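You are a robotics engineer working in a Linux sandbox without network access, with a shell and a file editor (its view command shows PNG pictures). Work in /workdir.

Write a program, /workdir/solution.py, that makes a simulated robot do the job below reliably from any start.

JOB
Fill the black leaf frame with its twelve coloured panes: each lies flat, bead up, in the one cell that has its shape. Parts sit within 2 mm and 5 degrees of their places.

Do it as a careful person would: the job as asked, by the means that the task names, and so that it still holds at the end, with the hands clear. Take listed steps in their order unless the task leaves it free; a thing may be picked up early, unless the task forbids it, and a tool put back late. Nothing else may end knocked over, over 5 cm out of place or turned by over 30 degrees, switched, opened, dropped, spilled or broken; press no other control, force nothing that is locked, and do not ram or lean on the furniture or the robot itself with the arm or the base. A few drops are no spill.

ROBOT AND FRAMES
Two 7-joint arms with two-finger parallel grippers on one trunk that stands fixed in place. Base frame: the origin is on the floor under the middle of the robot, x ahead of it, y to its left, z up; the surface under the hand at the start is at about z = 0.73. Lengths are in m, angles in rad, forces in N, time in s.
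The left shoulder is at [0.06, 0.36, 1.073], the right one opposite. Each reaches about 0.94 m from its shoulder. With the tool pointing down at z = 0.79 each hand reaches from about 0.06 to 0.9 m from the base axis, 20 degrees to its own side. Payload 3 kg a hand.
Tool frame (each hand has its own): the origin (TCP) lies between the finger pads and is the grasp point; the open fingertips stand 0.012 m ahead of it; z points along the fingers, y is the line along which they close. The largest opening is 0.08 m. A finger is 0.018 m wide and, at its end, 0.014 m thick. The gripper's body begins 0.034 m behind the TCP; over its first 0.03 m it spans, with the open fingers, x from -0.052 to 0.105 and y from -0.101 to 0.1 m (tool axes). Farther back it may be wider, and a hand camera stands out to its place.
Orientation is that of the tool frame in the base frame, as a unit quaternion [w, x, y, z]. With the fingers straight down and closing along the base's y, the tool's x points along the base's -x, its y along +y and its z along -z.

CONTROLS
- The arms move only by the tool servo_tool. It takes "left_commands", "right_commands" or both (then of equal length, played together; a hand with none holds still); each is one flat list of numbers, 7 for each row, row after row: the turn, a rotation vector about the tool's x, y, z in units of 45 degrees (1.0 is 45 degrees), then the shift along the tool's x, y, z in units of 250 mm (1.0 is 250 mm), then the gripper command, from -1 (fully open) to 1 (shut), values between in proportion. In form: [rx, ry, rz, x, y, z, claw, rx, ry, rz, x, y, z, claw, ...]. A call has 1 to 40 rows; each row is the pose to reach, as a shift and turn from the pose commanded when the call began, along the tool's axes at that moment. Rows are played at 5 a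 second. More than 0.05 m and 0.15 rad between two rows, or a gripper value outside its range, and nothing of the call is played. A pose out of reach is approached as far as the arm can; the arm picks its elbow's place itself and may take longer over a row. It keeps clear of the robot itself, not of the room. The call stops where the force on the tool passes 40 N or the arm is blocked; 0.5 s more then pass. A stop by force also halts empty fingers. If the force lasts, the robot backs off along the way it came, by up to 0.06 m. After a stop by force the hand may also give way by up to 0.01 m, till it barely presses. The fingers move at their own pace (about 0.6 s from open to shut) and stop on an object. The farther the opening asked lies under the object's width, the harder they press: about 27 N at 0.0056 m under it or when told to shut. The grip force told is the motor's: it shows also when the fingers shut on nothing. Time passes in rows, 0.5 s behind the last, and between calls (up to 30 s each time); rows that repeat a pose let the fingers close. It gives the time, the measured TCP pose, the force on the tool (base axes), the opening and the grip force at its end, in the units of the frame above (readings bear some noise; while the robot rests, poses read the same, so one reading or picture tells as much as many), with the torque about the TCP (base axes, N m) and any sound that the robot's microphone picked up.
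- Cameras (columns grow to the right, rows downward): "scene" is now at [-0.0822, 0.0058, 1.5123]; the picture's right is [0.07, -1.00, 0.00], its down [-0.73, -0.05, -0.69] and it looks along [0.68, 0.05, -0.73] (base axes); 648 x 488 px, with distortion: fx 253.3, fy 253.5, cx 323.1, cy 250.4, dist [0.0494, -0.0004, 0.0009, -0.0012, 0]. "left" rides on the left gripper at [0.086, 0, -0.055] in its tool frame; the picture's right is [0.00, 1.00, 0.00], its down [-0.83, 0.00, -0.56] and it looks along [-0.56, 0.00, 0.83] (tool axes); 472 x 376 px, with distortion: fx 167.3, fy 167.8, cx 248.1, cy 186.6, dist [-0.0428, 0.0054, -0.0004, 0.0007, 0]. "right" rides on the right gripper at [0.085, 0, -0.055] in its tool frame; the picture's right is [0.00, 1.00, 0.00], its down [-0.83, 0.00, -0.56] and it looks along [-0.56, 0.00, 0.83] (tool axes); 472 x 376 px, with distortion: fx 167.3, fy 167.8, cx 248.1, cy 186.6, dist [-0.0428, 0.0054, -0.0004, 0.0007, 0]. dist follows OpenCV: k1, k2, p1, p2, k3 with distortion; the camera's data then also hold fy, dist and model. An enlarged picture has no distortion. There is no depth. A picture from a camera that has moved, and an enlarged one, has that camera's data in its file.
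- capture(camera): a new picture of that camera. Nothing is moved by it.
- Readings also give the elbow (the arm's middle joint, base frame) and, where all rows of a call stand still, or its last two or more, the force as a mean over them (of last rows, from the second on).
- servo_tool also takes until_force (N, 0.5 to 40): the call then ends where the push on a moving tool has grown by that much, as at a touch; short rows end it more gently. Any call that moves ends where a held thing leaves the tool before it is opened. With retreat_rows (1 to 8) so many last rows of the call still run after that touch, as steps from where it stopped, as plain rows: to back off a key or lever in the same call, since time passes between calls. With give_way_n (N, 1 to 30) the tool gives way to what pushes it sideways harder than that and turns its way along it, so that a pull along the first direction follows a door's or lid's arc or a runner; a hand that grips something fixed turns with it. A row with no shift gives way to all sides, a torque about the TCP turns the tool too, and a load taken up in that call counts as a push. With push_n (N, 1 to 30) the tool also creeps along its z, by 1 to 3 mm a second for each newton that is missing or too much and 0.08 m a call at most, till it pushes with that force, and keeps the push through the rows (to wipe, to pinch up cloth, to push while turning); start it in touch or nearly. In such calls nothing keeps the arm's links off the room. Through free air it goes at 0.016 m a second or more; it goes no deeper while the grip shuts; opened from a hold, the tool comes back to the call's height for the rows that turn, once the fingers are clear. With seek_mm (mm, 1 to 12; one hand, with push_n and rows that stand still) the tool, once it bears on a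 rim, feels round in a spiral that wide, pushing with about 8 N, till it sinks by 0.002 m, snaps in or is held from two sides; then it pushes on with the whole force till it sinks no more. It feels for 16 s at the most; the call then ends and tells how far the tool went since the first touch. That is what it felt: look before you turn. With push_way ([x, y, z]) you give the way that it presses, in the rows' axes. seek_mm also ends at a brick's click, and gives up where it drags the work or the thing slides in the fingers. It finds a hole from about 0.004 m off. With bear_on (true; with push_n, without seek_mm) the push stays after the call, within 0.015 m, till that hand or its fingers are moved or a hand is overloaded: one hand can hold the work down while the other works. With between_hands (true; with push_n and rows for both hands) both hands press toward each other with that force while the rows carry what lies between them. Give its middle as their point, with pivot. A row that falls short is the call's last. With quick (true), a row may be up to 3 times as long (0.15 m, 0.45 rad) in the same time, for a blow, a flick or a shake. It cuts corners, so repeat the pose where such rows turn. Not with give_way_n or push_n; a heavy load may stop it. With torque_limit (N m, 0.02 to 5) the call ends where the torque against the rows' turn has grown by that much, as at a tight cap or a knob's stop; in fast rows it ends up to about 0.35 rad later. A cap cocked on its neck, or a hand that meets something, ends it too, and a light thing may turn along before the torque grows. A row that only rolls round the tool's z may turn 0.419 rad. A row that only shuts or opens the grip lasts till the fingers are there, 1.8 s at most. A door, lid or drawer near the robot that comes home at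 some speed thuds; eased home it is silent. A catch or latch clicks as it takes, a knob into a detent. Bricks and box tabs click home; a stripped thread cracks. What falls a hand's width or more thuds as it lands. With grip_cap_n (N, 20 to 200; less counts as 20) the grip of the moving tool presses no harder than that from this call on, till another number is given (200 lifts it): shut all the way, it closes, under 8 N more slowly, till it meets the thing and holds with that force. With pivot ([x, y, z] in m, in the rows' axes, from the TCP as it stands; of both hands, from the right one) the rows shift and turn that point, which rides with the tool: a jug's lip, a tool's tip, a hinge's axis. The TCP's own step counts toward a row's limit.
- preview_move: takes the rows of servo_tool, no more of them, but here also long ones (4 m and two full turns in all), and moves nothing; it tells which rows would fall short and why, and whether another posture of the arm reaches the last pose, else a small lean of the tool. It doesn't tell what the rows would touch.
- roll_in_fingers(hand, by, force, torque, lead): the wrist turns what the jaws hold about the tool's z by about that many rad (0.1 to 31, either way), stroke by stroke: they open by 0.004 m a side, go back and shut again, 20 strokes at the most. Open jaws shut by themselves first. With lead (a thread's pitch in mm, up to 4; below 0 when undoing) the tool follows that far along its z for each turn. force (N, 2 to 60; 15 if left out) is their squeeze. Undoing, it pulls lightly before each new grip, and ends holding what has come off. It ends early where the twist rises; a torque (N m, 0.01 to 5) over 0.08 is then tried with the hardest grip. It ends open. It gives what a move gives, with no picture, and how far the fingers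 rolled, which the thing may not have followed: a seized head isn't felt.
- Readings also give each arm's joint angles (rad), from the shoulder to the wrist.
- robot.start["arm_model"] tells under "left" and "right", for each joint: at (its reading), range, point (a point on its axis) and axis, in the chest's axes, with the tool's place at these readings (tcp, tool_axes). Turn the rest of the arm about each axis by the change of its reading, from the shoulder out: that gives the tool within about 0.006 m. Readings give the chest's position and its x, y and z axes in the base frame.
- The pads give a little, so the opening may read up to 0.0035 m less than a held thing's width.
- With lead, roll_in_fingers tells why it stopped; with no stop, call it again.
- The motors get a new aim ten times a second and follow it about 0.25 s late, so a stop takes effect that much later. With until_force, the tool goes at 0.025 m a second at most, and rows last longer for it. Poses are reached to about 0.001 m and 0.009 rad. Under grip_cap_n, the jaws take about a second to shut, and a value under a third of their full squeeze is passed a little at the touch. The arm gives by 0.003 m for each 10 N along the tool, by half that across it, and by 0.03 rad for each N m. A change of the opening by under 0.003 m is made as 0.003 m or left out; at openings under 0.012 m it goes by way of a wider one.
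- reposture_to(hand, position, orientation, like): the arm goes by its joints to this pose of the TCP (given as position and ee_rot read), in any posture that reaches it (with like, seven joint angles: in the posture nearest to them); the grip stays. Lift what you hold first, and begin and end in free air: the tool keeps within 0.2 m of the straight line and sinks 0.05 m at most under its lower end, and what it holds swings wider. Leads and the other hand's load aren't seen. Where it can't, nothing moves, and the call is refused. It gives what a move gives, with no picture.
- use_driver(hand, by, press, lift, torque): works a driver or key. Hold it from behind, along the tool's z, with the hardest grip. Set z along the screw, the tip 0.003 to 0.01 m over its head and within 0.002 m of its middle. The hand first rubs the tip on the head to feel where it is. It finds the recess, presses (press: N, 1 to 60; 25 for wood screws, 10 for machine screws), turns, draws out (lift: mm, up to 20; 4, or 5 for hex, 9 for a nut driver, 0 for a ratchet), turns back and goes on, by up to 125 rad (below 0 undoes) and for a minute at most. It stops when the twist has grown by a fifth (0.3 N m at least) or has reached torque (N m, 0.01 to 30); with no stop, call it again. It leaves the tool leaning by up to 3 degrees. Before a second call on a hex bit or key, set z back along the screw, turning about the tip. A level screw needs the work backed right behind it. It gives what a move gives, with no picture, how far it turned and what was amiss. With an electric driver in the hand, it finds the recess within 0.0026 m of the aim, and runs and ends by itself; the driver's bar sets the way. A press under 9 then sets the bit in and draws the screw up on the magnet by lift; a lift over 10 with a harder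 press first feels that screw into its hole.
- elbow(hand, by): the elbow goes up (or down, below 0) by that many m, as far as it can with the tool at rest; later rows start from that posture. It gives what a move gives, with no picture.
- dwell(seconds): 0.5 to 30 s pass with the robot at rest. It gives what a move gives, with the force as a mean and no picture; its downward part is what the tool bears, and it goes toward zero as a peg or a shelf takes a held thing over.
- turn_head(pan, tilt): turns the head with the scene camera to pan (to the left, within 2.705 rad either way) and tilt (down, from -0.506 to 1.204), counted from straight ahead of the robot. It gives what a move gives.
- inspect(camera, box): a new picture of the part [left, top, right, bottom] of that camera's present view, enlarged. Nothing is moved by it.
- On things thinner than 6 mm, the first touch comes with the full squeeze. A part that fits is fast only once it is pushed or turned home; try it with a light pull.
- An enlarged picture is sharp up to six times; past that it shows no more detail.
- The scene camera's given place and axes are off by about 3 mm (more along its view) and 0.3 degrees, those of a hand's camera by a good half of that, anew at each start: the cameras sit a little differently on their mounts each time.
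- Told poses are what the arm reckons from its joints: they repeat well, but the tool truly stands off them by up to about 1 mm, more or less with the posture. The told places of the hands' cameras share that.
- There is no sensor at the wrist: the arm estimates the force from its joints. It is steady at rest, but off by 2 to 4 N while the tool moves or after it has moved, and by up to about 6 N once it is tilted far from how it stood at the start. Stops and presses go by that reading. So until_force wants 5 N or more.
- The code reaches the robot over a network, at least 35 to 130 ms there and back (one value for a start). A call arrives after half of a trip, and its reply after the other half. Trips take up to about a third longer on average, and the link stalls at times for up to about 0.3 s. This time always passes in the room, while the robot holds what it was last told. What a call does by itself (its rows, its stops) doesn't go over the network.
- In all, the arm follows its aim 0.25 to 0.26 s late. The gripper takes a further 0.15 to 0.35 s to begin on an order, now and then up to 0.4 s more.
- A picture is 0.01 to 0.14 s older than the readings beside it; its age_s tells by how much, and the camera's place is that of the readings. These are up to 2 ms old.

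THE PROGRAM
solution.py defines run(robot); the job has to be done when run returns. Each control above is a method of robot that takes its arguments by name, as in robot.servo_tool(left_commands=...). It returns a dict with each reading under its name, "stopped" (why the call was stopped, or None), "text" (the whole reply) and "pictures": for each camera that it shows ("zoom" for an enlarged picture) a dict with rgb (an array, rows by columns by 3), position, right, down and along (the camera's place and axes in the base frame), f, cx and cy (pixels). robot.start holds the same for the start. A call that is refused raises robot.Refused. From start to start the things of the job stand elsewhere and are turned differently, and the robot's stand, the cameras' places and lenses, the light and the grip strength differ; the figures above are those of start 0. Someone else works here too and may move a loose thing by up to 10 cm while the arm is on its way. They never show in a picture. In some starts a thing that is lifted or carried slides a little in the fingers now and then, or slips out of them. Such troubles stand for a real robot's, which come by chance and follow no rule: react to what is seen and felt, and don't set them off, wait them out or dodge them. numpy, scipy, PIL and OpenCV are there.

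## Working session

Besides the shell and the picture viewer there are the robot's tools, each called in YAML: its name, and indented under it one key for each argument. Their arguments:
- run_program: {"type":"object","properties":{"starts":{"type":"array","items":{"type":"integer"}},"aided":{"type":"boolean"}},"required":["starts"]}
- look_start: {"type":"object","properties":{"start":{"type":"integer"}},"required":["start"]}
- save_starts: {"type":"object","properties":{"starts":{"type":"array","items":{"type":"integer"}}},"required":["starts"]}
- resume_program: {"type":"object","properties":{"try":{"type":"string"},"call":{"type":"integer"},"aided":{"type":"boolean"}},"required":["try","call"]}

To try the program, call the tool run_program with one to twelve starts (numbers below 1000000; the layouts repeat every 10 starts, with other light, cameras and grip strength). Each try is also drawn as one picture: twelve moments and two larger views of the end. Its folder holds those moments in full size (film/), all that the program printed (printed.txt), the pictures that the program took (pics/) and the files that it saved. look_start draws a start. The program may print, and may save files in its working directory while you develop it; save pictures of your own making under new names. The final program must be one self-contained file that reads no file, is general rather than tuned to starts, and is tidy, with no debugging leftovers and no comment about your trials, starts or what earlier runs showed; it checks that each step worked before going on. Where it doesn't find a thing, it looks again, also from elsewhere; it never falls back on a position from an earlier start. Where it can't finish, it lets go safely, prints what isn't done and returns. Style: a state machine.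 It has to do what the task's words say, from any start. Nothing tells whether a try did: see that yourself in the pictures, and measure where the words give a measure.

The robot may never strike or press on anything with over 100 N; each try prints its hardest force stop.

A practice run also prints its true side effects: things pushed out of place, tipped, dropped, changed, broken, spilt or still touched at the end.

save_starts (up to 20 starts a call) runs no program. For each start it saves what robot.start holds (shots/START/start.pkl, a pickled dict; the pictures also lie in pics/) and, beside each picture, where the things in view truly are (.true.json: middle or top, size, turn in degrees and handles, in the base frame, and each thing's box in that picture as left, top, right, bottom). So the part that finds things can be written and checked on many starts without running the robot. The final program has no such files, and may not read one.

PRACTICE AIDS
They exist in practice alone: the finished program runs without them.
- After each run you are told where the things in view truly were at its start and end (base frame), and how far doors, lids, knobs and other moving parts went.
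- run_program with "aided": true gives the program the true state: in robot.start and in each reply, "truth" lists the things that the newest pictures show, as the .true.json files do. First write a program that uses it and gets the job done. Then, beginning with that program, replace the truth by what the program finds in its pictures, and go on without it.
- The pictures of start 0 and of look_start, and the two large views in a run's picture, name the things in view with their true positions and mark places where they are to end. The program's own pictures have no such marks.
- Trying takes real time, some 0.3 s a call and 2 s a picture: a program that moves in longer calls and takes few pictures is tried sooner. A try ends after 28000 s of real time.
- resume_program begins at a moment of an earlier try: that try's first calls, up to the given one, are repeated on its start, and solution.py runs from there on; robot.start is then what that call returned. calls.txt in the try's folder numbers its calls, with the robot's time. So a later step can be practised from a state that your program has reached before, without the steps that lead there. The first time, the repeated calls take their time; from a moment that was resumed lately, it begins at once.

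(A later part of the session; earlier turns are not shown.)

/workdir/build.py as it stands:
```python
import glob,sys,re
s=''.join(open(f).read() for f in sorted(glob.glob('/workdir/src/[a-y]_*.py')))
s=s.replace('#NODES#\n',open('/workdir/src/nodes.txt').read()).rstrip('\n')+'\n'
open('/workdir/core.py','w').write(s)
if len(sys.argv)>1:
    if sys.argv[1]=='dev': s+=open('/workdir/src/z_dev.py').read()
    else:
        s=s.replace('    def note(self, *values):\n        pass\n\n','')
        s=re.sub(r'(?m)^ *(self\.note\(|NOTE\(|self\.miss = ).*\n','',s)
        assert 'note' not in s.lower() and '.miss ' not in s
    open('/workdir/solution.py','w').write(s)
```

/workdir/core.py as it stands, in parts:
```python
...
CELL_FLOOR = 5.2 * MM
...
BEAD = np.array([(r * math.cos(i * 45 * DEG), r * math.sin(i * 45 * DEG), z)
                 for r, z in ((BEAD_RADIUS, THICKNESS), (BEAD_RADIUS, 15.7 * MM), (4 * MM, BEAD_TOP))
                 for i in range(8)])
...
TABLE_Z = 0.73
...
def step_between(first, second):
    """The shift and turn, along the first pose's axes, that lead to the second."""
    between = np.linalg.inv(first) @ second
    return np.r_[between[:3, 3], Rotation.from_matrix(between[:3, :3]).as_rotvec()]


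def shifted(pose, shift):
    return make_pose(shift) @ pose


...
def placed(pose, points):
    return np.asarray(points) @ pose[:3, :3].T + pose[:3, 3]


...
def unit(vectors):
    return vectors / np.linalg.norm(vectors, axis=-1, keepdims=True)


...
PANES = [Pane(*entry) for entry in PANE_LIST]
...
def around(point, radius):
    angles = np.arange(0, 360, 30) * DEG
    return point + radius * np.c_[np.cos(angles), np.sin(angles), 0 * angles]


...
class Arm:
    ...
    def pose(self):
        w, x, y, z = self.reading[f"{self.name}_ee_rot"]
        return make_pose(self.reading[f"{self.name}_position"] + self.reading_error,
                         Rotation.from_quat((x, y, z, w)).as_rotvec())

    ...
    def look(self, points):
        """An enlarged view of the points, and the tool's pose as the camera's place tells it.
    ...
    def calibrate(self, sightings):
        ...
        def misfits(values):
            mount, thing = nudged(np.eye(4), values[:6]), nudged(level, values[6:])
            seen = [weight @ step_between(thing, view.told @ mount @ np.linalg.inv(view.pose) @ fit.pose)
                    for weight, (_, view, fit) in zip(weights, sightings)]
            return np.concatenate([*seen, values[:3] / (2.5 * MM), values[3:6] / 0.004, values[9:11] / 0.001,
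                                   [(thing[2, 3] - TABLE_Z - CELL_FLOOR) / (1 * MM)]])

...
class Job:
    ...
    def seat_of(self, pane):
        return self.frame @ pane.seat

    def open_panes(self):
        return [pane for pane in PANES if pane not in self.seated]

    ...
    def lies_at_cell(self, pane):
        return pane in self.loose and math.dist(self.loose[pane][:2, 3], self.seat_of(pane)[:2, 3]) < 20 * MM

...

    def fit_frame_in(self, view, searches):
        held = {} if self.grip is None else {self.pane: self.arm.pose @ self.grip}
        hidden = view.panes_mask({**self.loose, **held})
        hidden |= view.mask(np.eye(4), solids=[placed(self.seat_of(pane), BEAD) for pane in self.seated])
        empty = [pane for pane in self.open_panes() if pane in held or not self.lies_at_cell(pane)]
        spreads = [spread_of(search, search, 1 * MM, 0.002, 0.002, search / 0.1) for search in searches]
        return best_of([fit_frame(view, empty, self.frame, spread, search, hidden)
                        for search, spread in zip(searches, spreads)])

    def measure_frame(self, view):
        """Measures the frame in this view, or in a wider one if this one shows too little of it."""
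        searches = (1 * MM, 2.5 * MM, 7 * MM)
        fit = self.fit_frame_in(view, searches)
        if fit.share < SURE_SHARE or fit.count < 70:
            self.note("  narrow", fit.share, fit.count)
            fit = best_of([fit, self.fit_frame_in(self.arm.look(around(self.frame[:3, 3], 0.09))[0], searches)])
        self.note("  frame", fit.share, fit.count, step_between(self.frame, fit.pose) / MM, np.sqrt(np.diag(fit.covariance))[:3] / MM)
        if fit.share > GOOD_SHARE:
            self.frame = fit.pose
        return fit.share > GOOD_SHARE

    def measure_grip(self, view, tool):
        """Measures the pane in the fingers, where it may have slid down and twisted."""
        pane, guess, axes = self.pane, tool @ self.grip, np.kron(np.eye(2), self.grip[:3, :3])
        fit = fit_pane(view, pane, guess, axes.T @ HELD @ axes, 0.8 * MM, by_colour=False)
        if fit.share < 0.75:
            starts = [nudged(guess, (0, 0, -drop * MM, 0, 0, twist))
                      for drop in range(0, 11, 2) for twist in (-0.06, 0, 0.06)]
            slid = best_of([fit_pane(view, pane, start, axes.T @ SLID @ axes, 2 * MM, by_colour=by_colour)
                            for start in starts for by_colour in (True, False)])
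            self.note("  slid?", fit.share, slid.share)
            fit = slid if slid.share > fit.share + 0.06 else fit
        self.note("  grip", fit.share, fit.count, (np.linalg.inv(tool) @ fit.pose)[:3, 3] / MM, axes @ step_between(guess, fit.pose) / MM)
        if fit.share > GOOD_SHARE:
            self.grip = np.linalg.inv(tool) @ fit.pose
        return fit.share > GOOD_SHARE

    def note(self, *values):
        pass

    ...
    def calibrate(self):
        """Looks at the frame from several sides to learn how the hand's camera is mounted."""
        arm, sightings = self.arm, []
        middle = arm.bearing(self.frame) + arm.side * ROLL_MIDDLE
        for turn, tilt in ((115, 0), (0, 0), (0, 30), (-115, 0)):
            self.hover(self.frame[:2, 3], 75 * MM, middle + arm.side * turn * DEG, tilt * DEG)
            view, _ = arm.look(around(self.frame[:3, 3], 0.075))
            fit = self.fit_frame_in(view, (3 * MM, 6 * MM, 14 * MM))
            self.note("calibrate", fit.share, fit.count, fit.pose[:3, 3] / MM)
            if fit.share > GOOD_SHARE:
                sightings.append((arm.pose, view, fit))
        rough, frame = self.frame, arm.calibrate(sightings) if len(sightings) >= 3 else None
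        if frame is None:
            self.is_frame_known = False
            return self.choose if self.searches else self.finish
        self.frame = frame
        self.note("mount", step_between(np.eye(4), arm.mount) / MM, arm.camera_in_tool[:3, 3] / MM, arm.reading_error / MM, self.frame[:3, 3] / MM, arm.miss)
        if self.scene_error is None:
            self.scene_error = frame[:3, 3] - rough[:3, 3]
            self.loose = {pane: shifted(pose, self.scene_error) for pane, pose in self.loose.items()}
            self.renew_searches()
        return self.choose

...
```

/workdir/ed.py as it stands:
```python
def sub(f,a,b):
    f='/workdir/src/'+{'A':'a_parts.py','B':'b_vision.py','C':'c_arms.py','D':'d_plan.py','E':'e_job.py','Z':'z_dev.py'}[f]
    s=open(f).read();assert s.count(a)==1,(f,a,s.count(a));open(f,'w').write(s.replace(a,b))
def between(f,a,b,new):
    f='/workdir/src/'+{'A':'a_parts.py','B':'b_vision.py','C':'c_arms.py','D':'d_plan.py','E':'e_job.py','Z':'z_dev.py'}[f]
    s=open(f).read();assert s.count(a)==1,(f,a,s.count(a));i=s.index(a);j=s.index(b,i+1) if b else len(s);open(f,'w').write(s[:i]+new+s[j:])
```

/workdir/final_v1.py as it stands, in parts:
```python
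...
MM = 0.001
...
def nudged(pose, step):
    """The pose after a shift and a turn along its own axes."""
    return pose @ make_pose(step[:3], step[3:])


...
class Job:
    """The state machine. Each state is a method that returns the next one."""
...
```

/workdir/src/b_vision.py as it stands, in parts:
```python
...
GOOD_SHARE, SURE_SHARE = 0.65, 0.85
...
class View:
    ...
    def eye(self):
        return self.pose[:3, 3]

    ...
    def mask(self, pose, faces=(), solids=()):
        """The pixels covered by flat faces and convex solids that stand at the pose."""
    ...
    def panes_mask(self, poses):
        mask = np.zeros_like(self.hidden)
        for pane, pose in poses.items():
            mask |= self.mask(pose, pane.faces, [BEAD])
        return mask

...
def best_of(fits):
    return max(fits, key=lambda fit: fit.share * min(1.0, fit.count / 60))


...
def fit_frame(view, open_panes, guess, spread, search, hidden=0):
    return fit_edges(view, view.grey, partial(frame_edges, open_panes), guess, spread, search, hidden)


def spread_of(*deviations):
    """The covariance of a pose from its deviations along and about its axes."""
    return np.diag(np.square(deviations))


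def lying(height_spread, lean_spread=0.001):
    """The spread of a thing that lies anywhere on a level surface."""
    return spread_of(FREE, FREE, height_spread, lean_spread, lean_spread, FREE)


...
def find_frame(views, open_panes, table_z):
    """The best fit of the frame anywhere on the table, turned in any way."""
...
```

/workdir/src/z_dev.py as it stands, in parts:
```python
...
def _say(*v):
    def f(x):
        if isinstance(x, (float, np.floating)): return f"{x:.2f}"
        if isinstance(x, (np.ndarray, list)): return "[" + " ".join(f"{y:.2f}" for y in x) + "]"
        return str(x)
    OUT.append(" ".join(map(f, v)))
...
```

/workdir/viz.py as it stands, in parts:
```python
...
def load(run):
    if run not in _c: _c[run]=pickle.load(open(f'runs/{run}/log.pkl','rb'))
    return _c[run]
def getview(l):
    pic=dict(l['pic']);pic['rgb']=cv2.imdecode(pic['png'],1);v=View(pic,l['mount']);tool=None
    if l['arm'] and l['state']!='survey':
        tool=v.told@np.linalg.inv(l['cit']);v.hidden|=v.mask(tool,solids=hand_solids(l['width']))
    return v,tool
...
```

View /workdir/runs/019_start204/film.png

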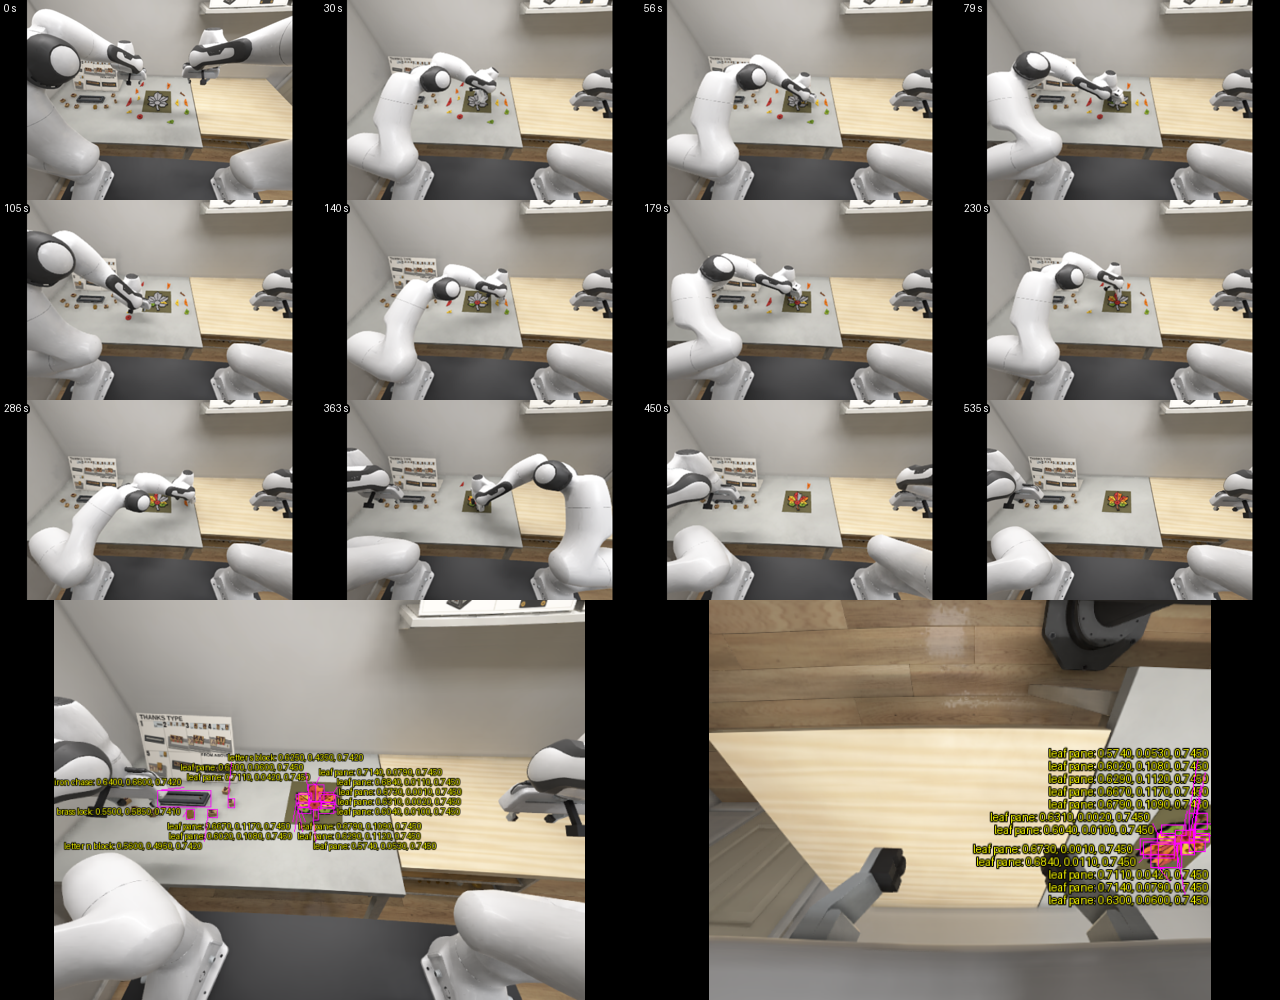

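```bash
cd /workdir && cat >> src/z_dev.py <<'EOF'
SHIFT = 0.2
def _shifting_grasp(self):
    if SHIFT and self.tries["shift"] < 3 and RNG.random() < SHIFT:
        self.tries["shift"] += 1
        a, r, t = RNG.uniform(0, 6.28), RNG.choice([8, 15, 30, 60, 90]) * MM, RNG.uniform(-0.3, 0.3)
        self.frame = nudged(self.frame, (r * math.cos(a), r * math.sin(a), 0, 0, 0, t * r / 0.1))
        _say("   FORCED SHIFT", r / MM, t * r / 0.1)
    return _grasp(self)
_grasp = Job.grasp
_shifting_grasp.__name__ = "grasp"
Job.grasp = _shifting_grasp
EOF
python build.py dev && python -c "import solution"; grep -v "servo_tool$\|inspect$\|preview_move$" runs/019_*/calls.txt | head -20; cat moved.py
```

```text
import pickle,sys,math,numpy as np
for run in sys.argv[1:]:
    L=pickle.load(open(f'runs/{run}/log.pkl','rb'))
    if L[0]['truth'] is None and L[-1]['truth'] is None: continue
    last={};touched=set();out=[]
    for i,l in enumerate(L):
        if l['state'] in('align','look_around','set_down','check'): touched.add(l['pane'])
        for t in l['truth'] or []:
            k=(t['name'],tuple(t['size'][:2]))
            if k in last and math.dist(last[k][:2],t['centre'][:2])>.004 and t['centre'][2]<.742 and last[k][2]<.742 and (i>0 and L[i]['state']!='look_around' and L[i-1]['state']!='set_down'):
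                out.append((i,l['state'],l['pane'],k[0],k[1],last[k][:2],t['centre'][:2]))
            last[k]=t['centre']
    print(run,*out,sep='\n   ')
```

run_program:
  starts: [150,152,155,159]
  aided: true

```text
start 150: the program ran to its end; ended at 556 s after 336 calls; force stops 0; side effects: none; picture: runs/020_start150/film.png
truly, at the start (base frame, m): leaf pane middle [0.533, -0.236, 0.739], turned -11.0 degrees; leaf pane middle [0.715, 0.188, 0.739], turned -173.0 degrees; leaf pane middle [0.701, -0.254, 0.739], turned 141.0 degrees; leaf pane middle [0.872, 0.282, 0.739], turned 135.0 degrees; leaf pane middle [0.841, -0.162, 0.739], turned -102.0 degrees; leaf pane middle [0.682, 0.254, 0.739], turned 85.0 degrees; leaf pane middle [0.695, -0.175, 0.739], turned 38.0 degrees; leaf pane middle [0.845, 0.191, 0.739], turned 32.0 degrees; leaf pane middle [0.528, 0.147, 0.739], turned 112.0 degrees; leaf pane middle [0.484, -0.074, 0.739], turned -82.0 degrees; leaf pane middle [0.599, 0.175, 0.739], turned 68.0 degrees; leaf pane middle [0.795, -0.256, 0.74], turned 71.0 degrees; letter s block middle [0.675, 0.385, 0.742], turned -65.0 degrees; letter n block middle [0.61, 0.445, 0.742], turned -165.0 degrees; letter a block middle [0.75, 0.43, 0.742], turned 80.0 degrees; leaf frame middle [0.71, 0.009, 0.736], turned -90.0 degrees
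truly, at the end (base frame, m): leaf pane middle [0.654, -0.041, 0.745], turned -90.0 degrees; leaf pane middle [0.681, -0.049, 0.745], turned -89.0 degrees; leaf pane middle [0.723, -0.049, 0.745], turned -90.0 degrees; leaf pane middle [0.734, -0.039, 0.745], turned -90.0 degrees; leaf pane middle [0.761, -0.007, 0.745], turned -90.0 degrees; leaf pane middle [0.764, 0.03, 0.745], turned -90.0 degrees; leaf pane middle [0.73, 0.059, 0.745], turned -90.0 degrees; leaf pane middle [0.718, 0.067, 0.745], turned -90.0 degrees; leaf pane middle [0.68, 0.062, 0.745], turned -90.0 degrees; leaf pane middle [0.652, 0.058, 0.745], turned -90.0 degrees; leaf pane middle [0.681, 0.011, 0.745], turned -90.0 degrees; leaf pane middle [0.623, 0.003, 0.745], turned -90.0 degrees; brass lock middle [0.6, 0.535, 0.741], turned -75.0 degrees; letter n block middle [0.61, 0.445, 0.742], turned -165.0 degrees; iron chase middle [0.69, 0.61, 0.742], turned -90.0 degrees; letter s block middle [0.675, 0.385, 0.742], turned -65.0 degrees
open [] {'survey': 2, 'approach': 15, 'insert': 12, 'check': 12, 'put_back': 2, 'set_down': 3, 'look_around': 3, 'review': 1}

start 152: the program ran to its end; ended at 538 s after 348 calls; force stops 0; side effects: none; picture: runs/020_start152/film.png
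truly, at the start (base frame, m): leaf pane middle [0.533, -0.208, 0.739], turned 1.0 degrees; leaf pane middle [0.69, 0.244, 0.739], turned 160.0 degrees; leaf pane middle [0.655, -0.203, 0.739], turned 144.0 degrees; leaf pane middle [0.896, 0.24, 0.739], turned 155.0 degrees; leaf pane middle [0.779, -0.12, 0.739], turned -86.0 degrees; leaf pane middle [0.651, 0.327, 0.739], turned 68.0 degrees; leaf pane middle [0.645, -0.125, 0.739], turned 38.0 degrees; leaf pane middle [0.787, 0.257, 0.739], turned 55.0 degrees; leaf pane middle [0.484, 0.232, 0.739], turned 116.0 degrees; leaf pane middle [0.543, -0.12, 0.739], turned -105.0 degrees; leaf pane middle [0.453, 0.101, 0.739], turned 108.0 degrees; leaf pane middle [0.835, -0.189, 0.74], turned 112.0 degrees; leaf frame middle [0.66, 0.059, 0.736], turned -90.0 degrees; large silicone mat middle [0.66, 0.06, 0.731], turned -90.0 degrees; letter s block middle [0.625, 0.435, 0.742], turned -65.0 degrees; letter n block middle [0.56, 0.495, 0.742], turned -165.0 degrees
truly, at the end (base frame, m): leaf pane middle [0.604, 0.009, 0.745], turned -90.0 degrees; leaf pane middle [0.631, 0.002, 0.745], turned -90.0 degrees; leaf pane middle [0.673, 0.001, 0.745], turned -90.0 degrees; leaf pane middle [0.684, 0.011, 0.745], turned -90.0 degrees; leaf pane middle [0.711, 0.043, 0.745], turned -90.0 degrees; leaf pane middle [0.713, 0.08, 0.745], turned -90.0 degrees; leaf pane middle [0.679, 0.109, 0.745], turned -90.0 degrees; leaf pane middle [0.667, 0.117, 0.745], turned -90.0 degrees; leaf pane middle [0.629, 0.112, 0.745], turned -90.0 degrees; leaf pane middle [0.602, 0.108, 0.745], turned -90.0 degrees; leaf pane middle [0.631, 0.06, 0.745], turned -90.0 degrees; leaf pane middle [0.574, 0.053, 0.745], turned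 -90.0 degrees; brass lock middle [0.55, 0.585, 0.741], turned -75.0 degrees; letter n block middle [0.56, 0.495, 0.742], turned -165.0 degrees; letter s block middle [0.625, 0.435, 0.742], turned -65.0 degrees; iron chase middle [0.64, 0.66, 0.742], turned -90.0 degrees
open [] {'survey': 3, 'approach': 15, 'insert': 12, 'check': 12, 'put_back': 2, 'set_down': 3, 'look_around': 4, 'review': 1}

start 155: the program ran to its end; ended at 565 s after 351 calls; force stops 0; side effects: none; picture: runs/020_start155/film.png
truly, at the start (base frame, m): leaf pane middle [0.452, -0.172, 0.739], turned -10.0 degrees; leaf pane middle [0.654, 0.228, 0.739], turned -156.0 degrees; leaf pane middle [0.652, -0.204, 0.739], turned 144.0 degrees; leaf pane middle [0.897, 0.254, 0.739], turned 164.0 degrees; leaf pane middle [0.825, -0.112, 0.739], turned -80.0 degrees; leaf pane middle [0.655, 0.322, 0.739], turned 113.0 degrees; leaf pane middle [0.645, -0.126, 0.739], turned 38.0 degrees; leaf pane middle [0.786, 0.281, 0.739], turned 40.0 degrees; leaf pane middle [0.548, 0.328, 0.739], turned 66.0 degrees; leaf pane middle [0.538, -0.119, 0.739], turned -102.0 degrees; leaf pane middle [0.525, 0.228, 0.739], turned 77.0 degrees; leaf pane middle [0.801, -0.185, 0.74], turned 92.0 degrees; letter s block middle [0.625, 0.435, 0.742], turned -65.0 degrees; letter a block middle [0.7, 0.48, 0.742], turned 80.0 degrees; letter n block middle [0.56, 0.495, 0.742], turned -165.0 degrees; leaf frame middle [0.66, 0.058, 0.736], turned -90.0 degrees
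truly, at the end (base frame, m): leaf pane middle [0.604, 0.01, 0.745], turned -90.0 degrees; leaf pane middle [0.632, 0.001, 0.745], turned -90.0 degrees; leaf pane middle [0.673, 0.001, 0.745], turned -90.0 degrees; leaf pane middle [0.685, 0.011, 0.745], turned -90.0 degrees; leaf pane middle [0.711, 0.043, 0.745], turned -90.0 degrees; leaf pane middle [0.714, 0.079, 0.745], turned -90.0 degrees; leaf pane middle [0.679, 0.109, 0.745], turned -90.0 degrees; leaf pane middle [0.667, 0.117, 0.745], turned -90.0 degrees; leaf pane middle [0.63, 0.112, 0.745], turned -90.0 degrees; leaf pane middle [0.602, 0.108, 0.745], turned -90.0 degrees; leaf pane middle [0.63, 0.06, 0.745], turned -90.0 degrees; leaf pane middle [0.574, 0.053, 0.745], turned -89.0 degrees; brass lock middle [0.55, 0.585, 0.741], turned -75.0 degrees; letter n block middle [0.56, 0.495, 0.742], turned -165.0 degrees; letter s block middle [0.625, 0.435, 0.742], turned -65.0 degrees; iron chase middle [0.64, 0.66, 0.742], turned -90.0 degrees
open [] {'survey': 1, 'sweep': 1, 'approach': 18, 'insert': 13, 'check': 12, 'set_down': 2, 'put_back': 1, 'look_around': 1, 'review': 1}

start 159: the program ran to its end; ended at 610 s after 381 calls; force stops 0; side effects: none; picture: runs/020_start159/film.png
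truly, at the start (base frame, m): leaf pane middle [0.514, -0.142, 0.739], turned 30.0 degrees; leaf pane middle [0.698, 0.209, 0.739], turned -151.0 degrees; leaf pane middle [0.702, -0.253, 0.739], turned 144.0 degrees; leaf pane middle [0.913, 0.184, 0.739], turned 132.0 degrees; leaf pane middle [0.891, -0.161, 0.739], turned -78.0 degrees; leaf pane middle [0.711, 0.279, 0.739], turned 87.0 degrees; leaf pane middle [0.694, -0.173, 0.739], turned 37.0 degrees; leaf pane middle [0.826, 0.222, 0.739], turned 33.0 degrees; leaf pane middle [0.531, 0.259, 0.739], turned 124.0 degrees; leaf pane middle [0.603, -0.188, 0.739], turned -85.0 degrees; leaf pane middle [0.506, 0.092, 0.739], turned 58.0 degrees; leaf pane middle [0.836, -0.27, 0.74], turned 86.0 degrees; letter s block middle [0.675, 0.385, 0.742], turned -65.0 degrees; letter n block middle [0.61, 0.445, 0.742], turned -165.0 degrees; letter a block middle [0.75, 0.43, 0.742], turned 80.0 degrees; leaf frame middle [0.71, 0.009, 0.736], turned -90.0 degrees
truly, at the end (base frame, m): leaf pane middle [0.654, -0.04, 0.745], turned -90.0 degrees; leaf pane middle [0.681, -0.048, 0.745], turned -89.0 degrees; leaf pane middle [0.723, -0.049, 0.745], turned -90.0 degrees; leaf pane middle [0.734, -0.039, 0.745], turned -90.0 degrees; leaf pane middle [0.761, -0.007, 0.745], turned -90.0 degrees; leaf pane middle [0.764, 0.029, 0.745], turned -90.0 degrees; leaf pane middle [0.729, 0.059, 0.745], turned -90.0 degrees; leaf pane middle [0.717, 0.067, 0.745], turned -90.0 degrees; leaf pane middle [0.679, 0.062, 0.745], turned -90.0 degrees; leaf pane middle [0.651, 0.058, 0.745], turned -90.0 degrees; leaf pane middle [0.681, 0.01, 0.745], turned -90.0 degrees; leaf pane middle [0.623, 0.003, 0.745], turned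 -90.0 degrees; brass lock middle [0.6, 0.535, 0.741], turned -75.0 degrees; letter n block middle [0.61, 0.445, 0.742], turned -165.0 degrees; iron chase middle [0.69, 0.61, 0.742], turned -90.0 degrees
open [] {'survey': 2, 'approach': 19, 'insert': 12, 'check': 12, 'put_back': 3, 'set_down': 5, 'look_around': 5, 'review': 1}
```

```bash
cd /workdir && for r in 150 152 155 159; do echo == $r; grep -E "FORCED|STOPPED|^put_back|^sweep|^survey|^look_around|find frame|narrow|Error|frame 0.[0-7]" runs/020_start$r/log.txt | cut -c1-75 | sed -E 's/ cpu.*//' | tr '\n' '|'; echo; done
```

```text
== 150
survey call 0 t 0|   find frame 0.75 1737 [679.95 21.28 736.36]|   FORCED SHIFT 30.00 0.03|     narrow 0.21 96|     frame 0.21 96 [0.02 -0.47 0.29 0.17 0.07 -16.56] [0.29 0.51 0.42]|put_back call 116 t 190.30|look_around call 124 t 205.60|   find frame 0.89 515 [684.32 4.13 736.94]|   FORCED SHIFT 15.00 0.01|     narrow 0.21 87|     frame 0.23 302 [2.37 -1.73 -0.32 -0.03 0.27 -24.60] [0.26 0.17 0.29]|put_back call 138 t 230.70|look_around call 145 t 246.30|   find frame 0.17 165 [556.98 -316.16 734.66]|look_around call 147 t 247.70|   find frame 0.16 167 [568.13 -315.25 734.80]|survey call 149 t 250.80|   find frame 0.75 1183 [680.13 9.70 736.19]|     narrow 1.00 61|   find frame 0.65 218 [678.12 8.75 737.65]|
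== 152
survey call 0 t 0|   find frame 0.96 2213 [624.77 62.83 737.24]|   FORCED SHIFT 8.00 -0.01|     narrow 0.98 55|     narrow 0.97 54|     narrow 0.00 0|   FORCED SHIFT 90.00 0.14|     narrow 0.14 68|     frame 0.17 138 [-0.09 0.50 0.24 0.08 -0.52 11.65] [0.15 0.14 0.16]|put_back call 138 t 217.40|look_around call 146 t 232.80|   find frame 0.21 272 [593.80 445.60 736.27]|look_around call 148 t 234.20|   find frame 0.29 122 [732.90 468.55 735.26]|survey call 150 t 236.50|   find frame 0.93 1368 [630.79 60.41 737.96]|   FORCED SHIFT 60.00 -0.01|     narrow 0.19 54|     frame 0.23 88 [4.53 0.32 0.53 -0.01 0.17 23.52] [0.17 0.17 0.17]|put_back call 260 t 413.20|look_around call 268 t 428.30|   find frame 0.23 161 [731.37 494.01 735.87]|look_around call 270 t 429.70|   find frame 0.34 147 [742.82 441.62 735.30]|survey call 272 t 432.10|   find frame 0.92 690 [630.83 60.60 738.28]|     narrow 1.00 69|   find frame 0.70 199 [630.70 59.83 736.06]|
== 155
survey call 0 t 0|   find frame 0.99 2316 [615.33 59.52 736.21]|sweep call 13 t 37.40|   find frame 0.78 1415 [628.27 57.84 736.72]|     narrow 1.00 50|     narrow 0.99 51|     narrow 0.00 0|   FORCED SHIFT 8.00 0.02|   FORCED SHIFT 30.00 0.05|     narrow 0.14 34|     frame 0.15 58 [0.32 0.47 1.22 0.12 -0.06 -0.91] [0.14 0.15 0.16]|put_back call 302 t 504.00|look_around call 309 t 516.20|   find frame 0.67 156 [629.93 67.16 737.60]|     narrow 1.00 48|   find frame 0.69 245 [616.25 61.29 738.40]|
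== 159
survey call 0 t 0|   find frame 0.71 1651 [688.06 7.75 736.15]|   FORCED SHIFT 60.00 0.08|     narrow 0.08 45|     frame 0.12 159 [-0.95 4.51 0.13 0.15 0.05 -30.01] [0.19 0.15 0.27]|put_back call 43 t 79.30|look_around call 50 t 92.20|   find frame 0.95 351 [677.30 10.79 736.66]|   FORCED SHIFT 60.00 0.14|     narrow 0.14 105|     frame 0.14 105 [1.69 3.16 0.19 0.10 -0.10 -13.57] [0.09 0.16 0.18]|put_back call 101 t 171.70|look_around call 108 t 184.70|   find frame 0.92 371 [683.60 1.89 737.93]|   FORCED SHIFT 30.00 0.00|     narrow 0.14 71|     frame 0.18 120 [-1.58 0.86 0.52 0.94 0.03 -10.67] [0.35 0.10 0.25]|put_back call 120 t 203.90|look_around call 127 t 216.90|   find frame 0.10 118 [498.50 -312.90 735.91]|look_around call 129 t 218.20|   find frame 0.16 179 [807.58 -315.23 736.03]|survey call 131 t 220.70|   find frame 0.72 1364 [681.95 9.71 736.91]|look_around call 193 t 324.60|     narrow 0.93 49|     narrow 0.85 315|   find frame 0.74 248 [683.33 10.36 735.01]|
```

```bash
cd /workdir && sed -n 1,32p runs/020_start155/log.txt | cut -c1-120; cat viz.py | head -30; grep -h "calibrate 0\.[0-8]" runs/01[4-8]*/log.txt runs/020*/log.txt | cut -c1-60; grep -h -m1 "find frame" runs/01[4-8]*/log.txt | awk '{printf "%s %s %s|",$3,$5,$6}'
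```

```text
choose call 0 t 0 cpu 0.73
survey call 0 t 0 cpu 0.73
   pic 0
   pic 1
   find frame 0.99 2316 [615.33 59.52 736.21]
choose call 4 t 6.50 cpu 13.02
calibrate call 5 t 6.50 cpu 13.12
   pic 2
   calibrate 0.98 1372 [625.51 56.20 742.57]
   pic 3
   calibrate 0.32 453 [627.73 60.35 734.84]
   pic 4
   calibrate 0.16 274 [615.75 57.24 734.89]
   pic 5
   calibrate 0.19 306 [620.55 57.86 735.05]
choose call 13 t 37.40 cpu 13.97 J [-0.31 0.93 0.89 1.82 -0.95 0.88 -2.24]
sweep call 13 t 37.40 cpu 13.97
   pic 6
   find frame 0.78 1415 [628.27 57.84 736.72]
choose call 16 t 45.20 cpu 15.16 J [-0.46 -0.09 0.83 2.55 0.11 0.65 0.28]
calibrate call 17 t 45.20 cpu 15.28
   pic 7
   calibrate 1.00 1537 [625.52 56.02 742.74]
   pic 8
   calibrate 0.99 1384 [629.13 65.59 742.37]
   pic 9
   calibrate 0.63 1000 [631.43 60.45 738.26]
   pic 10
   calibrate 0.66 1021 [635.16 58.33 740.48]
   mount [-0.76 1.36 8.22 -0.71 1.25 1.02] [85.00 0.11 -54.77] [0.52 -0.28 -0.00] [630.22 59.66 736.17] 3.82
choose call 25 t 62.00 cpu 16.35 J [-0.39 1.08 1.03 1.75 -1.10 1.01 -2.19]
approach call 26 t 62.00 cpu 16.50 pane 1 left h 68 tilt 0 cost 0.05 
from core import *
from PIL import Image, ImageDraw
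def overlay(view,pane,pose,size=240,edges=None,img=None,margin=12):
    pts,dirs,_=(edges or (lambda v,p:pane_edges(pane,0,v,p)))(view,pose)
    px,nr=edge_pixels(view,pose,pts,dirs)
    lo=np.maximum(px.min(0)-margin,0);hi=np.minimum(px.max(0)+margin,view.grey.shape[::-1]);c=(lo+hi)/2;h=(hi-lo).max()/2;s=size/(2*h)
    M=np.array([[s,0,size/2-s*c[0]],[0,s,size/2-s*c[1]]])
    rgb=np.clip(view.rgb,0,255)*(1-0.4*(view.hidden>0))[...,None]
    im=cv2.warpAffine(rgb.astype(np.uint8),M,(size,size),flags=cv2.INTER_CUBIC)
    image=view.rgb
    off,found=find_steps(image,px,nr,2.0)
    for p,o,f in list(zip(px,off,found))[::2]:
        q=(M[:,:2]@p+M[:,2])
        cv2.circle(im,(int(q[0]*16),int(q[1]*16)),8,(0,0,255) if f and abs(o)<0.75 else (255,0,255),-1,shift=4)
    return im
def mont(ims,nc,out):
    h,w=ims[0][1].shape[:2];W=Image.new('RGB',(w*nc,h*((len(ims)+nc-1)//nc)))
    for k,(t,i) in enumerate(ims):
        i=Image.fromarray(i);ImageDraw.Draw(i).text((2,2),t,fill=(0,255,255));W.paste(i,((k%nc)*w,(k//nc)*h))
    W.save(out)
import pickle
_c={}
def load(run):
    if run not in _c: _c[run]=pickle.load(open(f'runs/{run}/log.pkl','rb'))
    return _c[run]
def getview(l):
    pic=dict(l['pic']);pic['rgb']=cv2.imdecode(pic['png'],1);v=View(pic,l['mount']);tool=None
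    if l['arm'] and l['state']!='survey':
        tool=v.told@np.linalg.inv(l['cit']);v.hidden|=v.mask(tool,solids=hand_solids(l['width']))
    return v,tool
   calibrate 0.89 1423 [677.19 9.11 735.71]
   calibrate 0.89 1291 [682.38 9.38 735.68]
   calibrate 0.89 1292 [680.77 8.78 735.58]
   calibrate 0.89 1430 [681.04 9.63 735.51]
   calibrate 0.88 770 [681.15 10.19 736.27]
   calibrate 0.89 1473 [678.78 10.31 733.31]
   calibrate 0.86 529 [681.68 8.68 735.94]
   calibrate 0.89 537 [682.28 11.14 735.59]
   calibrate 0.89 620 [681.98 10.37 735.26]
   calibrate 0.88 718 [629.00 60.70 738.82]
   calibrate 0.32 453 [627.73 60.35 734.84]
   calibrate 0.16 274 [615.75 57.24 734.89]
   calibrate 0.19 306 [620.55 57.86 735.05]
   calibrate 0.63 1000 [631.43 60.45 738.26]
   calibrate 0.66 1021 [635.16 58.33 740.48]
0.84 [677.57 8.16|0.88 [679.22 9.97|0.96 [618.57 58.01|0.90 [621.11 57.13|0.86 [627.67 55.87|0.87 [624.39 59.57|0.86 [678.17 4.54|0.74 [688.96 15.34|0.84 [677.50 10.29|0.90 [674.59 8.66|0.92 [679.54 13.12|0.86 [625.94 59.27|0.83 [678.66 5.18|0.79 [675.79 8.99|0.85 [675.55 8.54|0.94 [673.98 10.40|0.71 [687.99 10.01|0.90 [629.54 59.08|0.92 [624.99 61.85|0.85 [627.04 54.96|0.83 [674.20 13.53|0.93 [674.83 13.87|0.76 [685.98 11.32|0.79 [685.37 5.27|0.85 [676.89 11.03|0.76 [632.24 60.35|0.96 [670.48 7.39|
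```

```bash
cd /workdir && grep -h "mount" runs/01[1-8]*/log.txt runs/020*/log.txt | sed 's/[][]//g' | awk '{print $2,$3,$4,$5,$6,$7,$NF}' > /tmp/m.txt; python -c "
import numpy as np
m=np.loadtxt('/tmp/m.txt');m=np.unique(m.round(1),axis=0);print(len(m),m.std(0).round(2),m.mean(0).round(2),np.abs(m).max(0));print(np.sort(m[:,2]))"
```

```text
88 [1.03 0.96 1.94 1.03 0.99 1.16 0.51] [ 0.16  0.74  1.86 -0.8   0.04  0.16  1.48] [3.  3.2 8.2 3.2 2.3 3.4 3.8]
[-2.3 -2.1 -1.5 -1.3 -1.3 -1.  -0.8 -0.5 -0.4 -0.2 -0.1 -0.1 -0.1 -0.
 -0.   0.   0.4  0.4  0.5  0.5  0.5  0.6  0.6  0.6  0.6  0.6  0.7  0.7
  0.8  0.8  0.8  0.9  1.   1.1  1.2  1.2  1.3  1.4  1.4  1.5  1.5  1.5
  1.6  1.6  1.8  1.8  1.8  1.9  1.9  1.9  2.   2.   2.1  2.2  2.3  2.5
  2.5  2.6  2.6  2.6  2.7  2.8  2.9  2.9  2.9  3.   3.1  3.3  3.3  3.4
  3.4  3.7  3.8  3.8  3.9  3.9  3.9  4.   4.   4.1  4.7  4.9  5.   5.5
  5.7  5.9  6.2  8.2]
```

```bash
cd /workdir && cat > t30.py <<'EOF'
from viz import *
import glob,time,sys
rng=np.random.default_rng(1)
def hid(view,l):
    h=view.panes_mask({PANES[k]:q for k,q in l['loose'].items()})
    return h|view.mask(np.eye(4),solids=[placed(l['frame']@PANES[k].seat,BEAD) for k in l['seated']])
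def old(view,op,g,h):
    return best_of([fit_frame(view,op,g,spread_of(s,s,1*MM,.002,.002,s/.1),s,h) for s in (3*MM,6*MM,14*MM)])
def multi(view,op,g,h):
    return best_of([fit_frame(view,op,shifted(g,-d*MM*view.pose[:3,2]),spread_of(s,s,4*MM,.002,.002,s/.1),s,h) for s in (3*MM,6*MM,14*MM) for d in (0,6)])
def found(view,op,g,h):
    f=find_frame([view],op,g[2,3]-CELL_FLOOR)
    for _ in range(2): f=fit_frame(view,op,f.pose,lying(5*MM,.002),4*MM,h)
    return f
def found2(view,op,g,h):
    f=find_frame([view],op,g[2,3]-CELL_FLOOR)
    return best_of([fit_frame(view,op,shifted(f.pose,d*MM*unit(view.eye-f.pose[:3,3])),lying(5*MM,.002),4*MM,h) for d in (-6,0,6,12)])
res=[]
for run in ['020_start155','018_start148','018_start143','017_start131','015_start117','014_start104']:
    for i,l in enumerate(load(run)):
        if l['state']!='calibrate': continue
        v,_=getview(l);op=[p for k,p in enumerate(PANES) if k not in l['seated']]
        d=0 if '155' in run else rng.choice([-9,9])
        v.pose=nudged(v.pose,(0,0,-d*MM,0,0,0))
        g=l['frame'] if '155' in run else nudged(l['frame'],(*rng.normal(0,7*MM,2),0,0,0,0))
        h=hid(v,l);r=[];t=[]
        for f in (old,multi,found,found2):
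            t0=time.time();r.append(f(v,op,g,h).share);t.append(time.time()-t0)
        res.append(r);print(run,i,d,len(op),np.round(r,2))
print((np.array(res)>.8).mean(0),np.round(t,2))
EOF
python build.py; python t30.py | tail -62 | cut -c1-60 | paste - - 
```

```text
020_start155 2 0 12 [0.98 0.98 0.98 0.98]	020_start155 3 0 12 [0.31 0.96 0.96 0.96]
020_start155 4 0 12 [0.16 0.16 0.96 0.96]	020_start155 5 0 12 [0.19 0.97 0.97 0.97]
020_start155 7 0 12 [1. 1. 1. 1.]	020_start155 8 0 12 [0.99 0.99 0.99 0.99]
020_start155 9 0 12 [0.63 0.98 0.98 0.98]	020_start155 10 0 12 [0.66 0.96 0.96 0.96]
020_start155 61 0 3 [0.97 0.97 0.98 0.98]	020_start155 62 0 3 [0.98 0.98 0.99 0.99]
020_start155 63 0 3 [0.99 0.99 1.   0.99]	020_start155 64 0 3 [0.95 0.95 0.94 0.95]
018_start148 2 -9 12 [0.99 0.99 0.99 0.99]	018_start148 3 9 12 [0.63 0.97 0.98 0.97]
018_start148 4 9 12 [0.63 0.99 0.99 0.99]	018_start148 5 -9 12 [0.98 0.97 0.98 0.98]
018_start148 91 9 4 [0.55 0.95 0.95 0.95]	018_start148 92 9 4 [0.6 1.  1.  1. ]
018_start148 93 -9 4 [0.99 0.99 0.99 0.99]	018_start148 94 -9 4 [0.99 0.98 0.98 0.98]
018_start143 2 -9 12 [0.94 0.94 0.94 0.94]	018_start143 3 9 12 [0.61 0.95 0.95 0.95]
018_start143 4 -9 12 [0.91 0.91 0.91 0.91]	018_start143 5 9 12 [0.64 0.93 0.93 0.93]
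018_start143 57 -9 4 [0.97 0.97 0.97 0.97]	018_start143 58 -9 4 [0.26 0.29 0.99 0.99]
018_start143 59 -9 4 [0.99 0.99 1.   1.  ]	018_start143 60 -9 4 [0.95 0.95 0.95 0.95]
017_start131 2 9 12 [0.63 0.97 0.97 0.97]	017_start131 3 9 12 [0.64 1.   1.   1.  ]
017_start131 4 9 12 [0.63 0.98 0.98 0.98]	017_start131 5 9 12 [0.62 0.97 0.97 0.97]
017_start131 55 9 6 [0.64 0.95 0.96 0.95]	017_start131 56 9 6 [0.67 0.99 0.99 0.99]
017_start131 57 -9 6 [0.66 0.95 0.95 0.95]	017_start131 58 9 6 [0.71 0.97 0.97 0.97]
015_start117 2 9 12 [0.91 0.91 0.92 0.92]	015_start117 3 -9 12 [0.45 0.92 0.92 0.92]
015_start117 4 -9 12 [0.35 0.9  0.9  0.9 ]	015_start117 5 -9 12 [0.39 0.9  0.9  0.9 ]
015_start117 38 -9 6 [0.99 0.99 0.99 0.99]	015_start117 39 -9 6 [1. 1. 1. 1.]
015_start117 40 -9 6 [0.99 0.99 0.99 0.99]	015_start117 41 9 6 [0.51 0.97 0.97 0.97]
014_start104 2 -9 12 [1. 1. 1. 1.]	014_start104 3 -9 12 [0.99 0.99 0.99 0.99]
014_start104 4 9 12 [0.62 0.99 1.   0.99]	014_start104 5 9 12 [0.64 0.98 0.98 0.98]
014_start104 50 9 3 [0.51 0.97 0.97 0.97]	014_start104 51 -9 3 [0.99 0.99 0.99 0.99]
014_start104 52 9 3 [0.57 1.   1.   1.  ]	014_start104 53 -9 3 [0.96 0.96 0.96 0.96]
[0.46153846 0.96153846 1.         1.        ] [0.08 0.15 0.9	
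```

```bash
cd /workdir && cat > e10.py <<'EOF'
from ed import *
between('E','    def fit_frame_in(self, view, searches):','    def measure_grip(','''    def frame_in(self, view):
        """The panes whose cells are empty, and the pixels in which panes hide the frame."""
        held = {} if self.grip is None else {self.pane: self.arm.pose @ self.grip}
        hidden = view.panes_mask({**self.loose, **held})
        hidden |= view.mask(np.eye(4), solids=[placed(self.seat_of(pane), BEAD) for pane in self.seated])
        return [pane for pane in self.open_panes() if pane in held or not self.lies_at_cell(pane)], hidden

    def sight_frame(self, view):
        """The frame as a camera that isn't calibrated yet shows it, somewhat too near or too far."""
        empty, hidden = self.frame_in(view)
        fit = find_frame([view], empty, self.table_z)
        for _ in range(2):
            fit = fit_frame(view, empty, fit.pose, lying(5 * MM, 0.002), 4 * MM, hidden)
        return fit

    def refit_frame(self, view):
        empty, hidden = self.frame_in(view)
        searches = (1 * MM, 2.5 * MM, 7 * MM)
        spreads = [spread_of(search, search, 1 * MM, 0.002, 0.002, search / 0.1) for search in searches]
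        return best_of([fit_frame(view, empty, self.frame, spread, search, hidden)
                        for search, spread in zip(searches, spreads)])

    def measure_frame(self, view):
        """Measures the frame in this view, or in a wider one if this one shows too little of it."""
        fit = self.refit_frame(view)
        if fit.share < SURE_SHARE or fit.count < 70:
            self.note("  narrow", fit.share, fit.count)
            fit = best_of([fit, self.refit_frame(self.arm.look(around(self.frame[:3, 3], 0.09))[0])])
        self.note("  frame", fit.share, fit.count, step_between(self.frame, fit.pose) / MM, np.sqrt(np.diag(fit.covariance))[:3] / MM)
        if fit.share > GOOD_SHARE:
            self.frame = fit.pose
        return fit.share > GOOD_SHARE

''')
sub('E','''            fit = self.fit_frame_in(view, (3 * MM, 6 * MM, 14 * MM))
''','''            fit = self.sight_frame(view)
''')
sub('E','''            if fit.share > GOOD_SHARE:
                sightings.append''','''            if fit.share > 0.75:
                sightings.append''')
sub('E','''            self.scene_error = frame[:3, 3] - rough[:3, 3]
''','''            self.scene_error = np.clip(frame[:3, 3] - rough[:3, 3], -20 * MM, 20 * MM)
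''')
sub('C','''values[:3] / (2.5 * MM), values[3:6] / 0.004, values[9:11] / 0.001,
                                   [(thing[2, 3] - TABLE_Z - CELL_FLOOR) / (1 * MM)]])''','''values[:3] / MM / (2.5, 2.5, 4), values[3:6] / 0.004, values[9:11] / 0.001,
                                   [(thing[2, 3] - TABLE_Z - CELL_FLOOR) / (1 * MM)]])''')
sub('Z','SHIFT = 0.2','SHIFT = 0.0')
EOF
python e10.py && python build.py dev && python -c "import solution"
```

```text
(no output)
```

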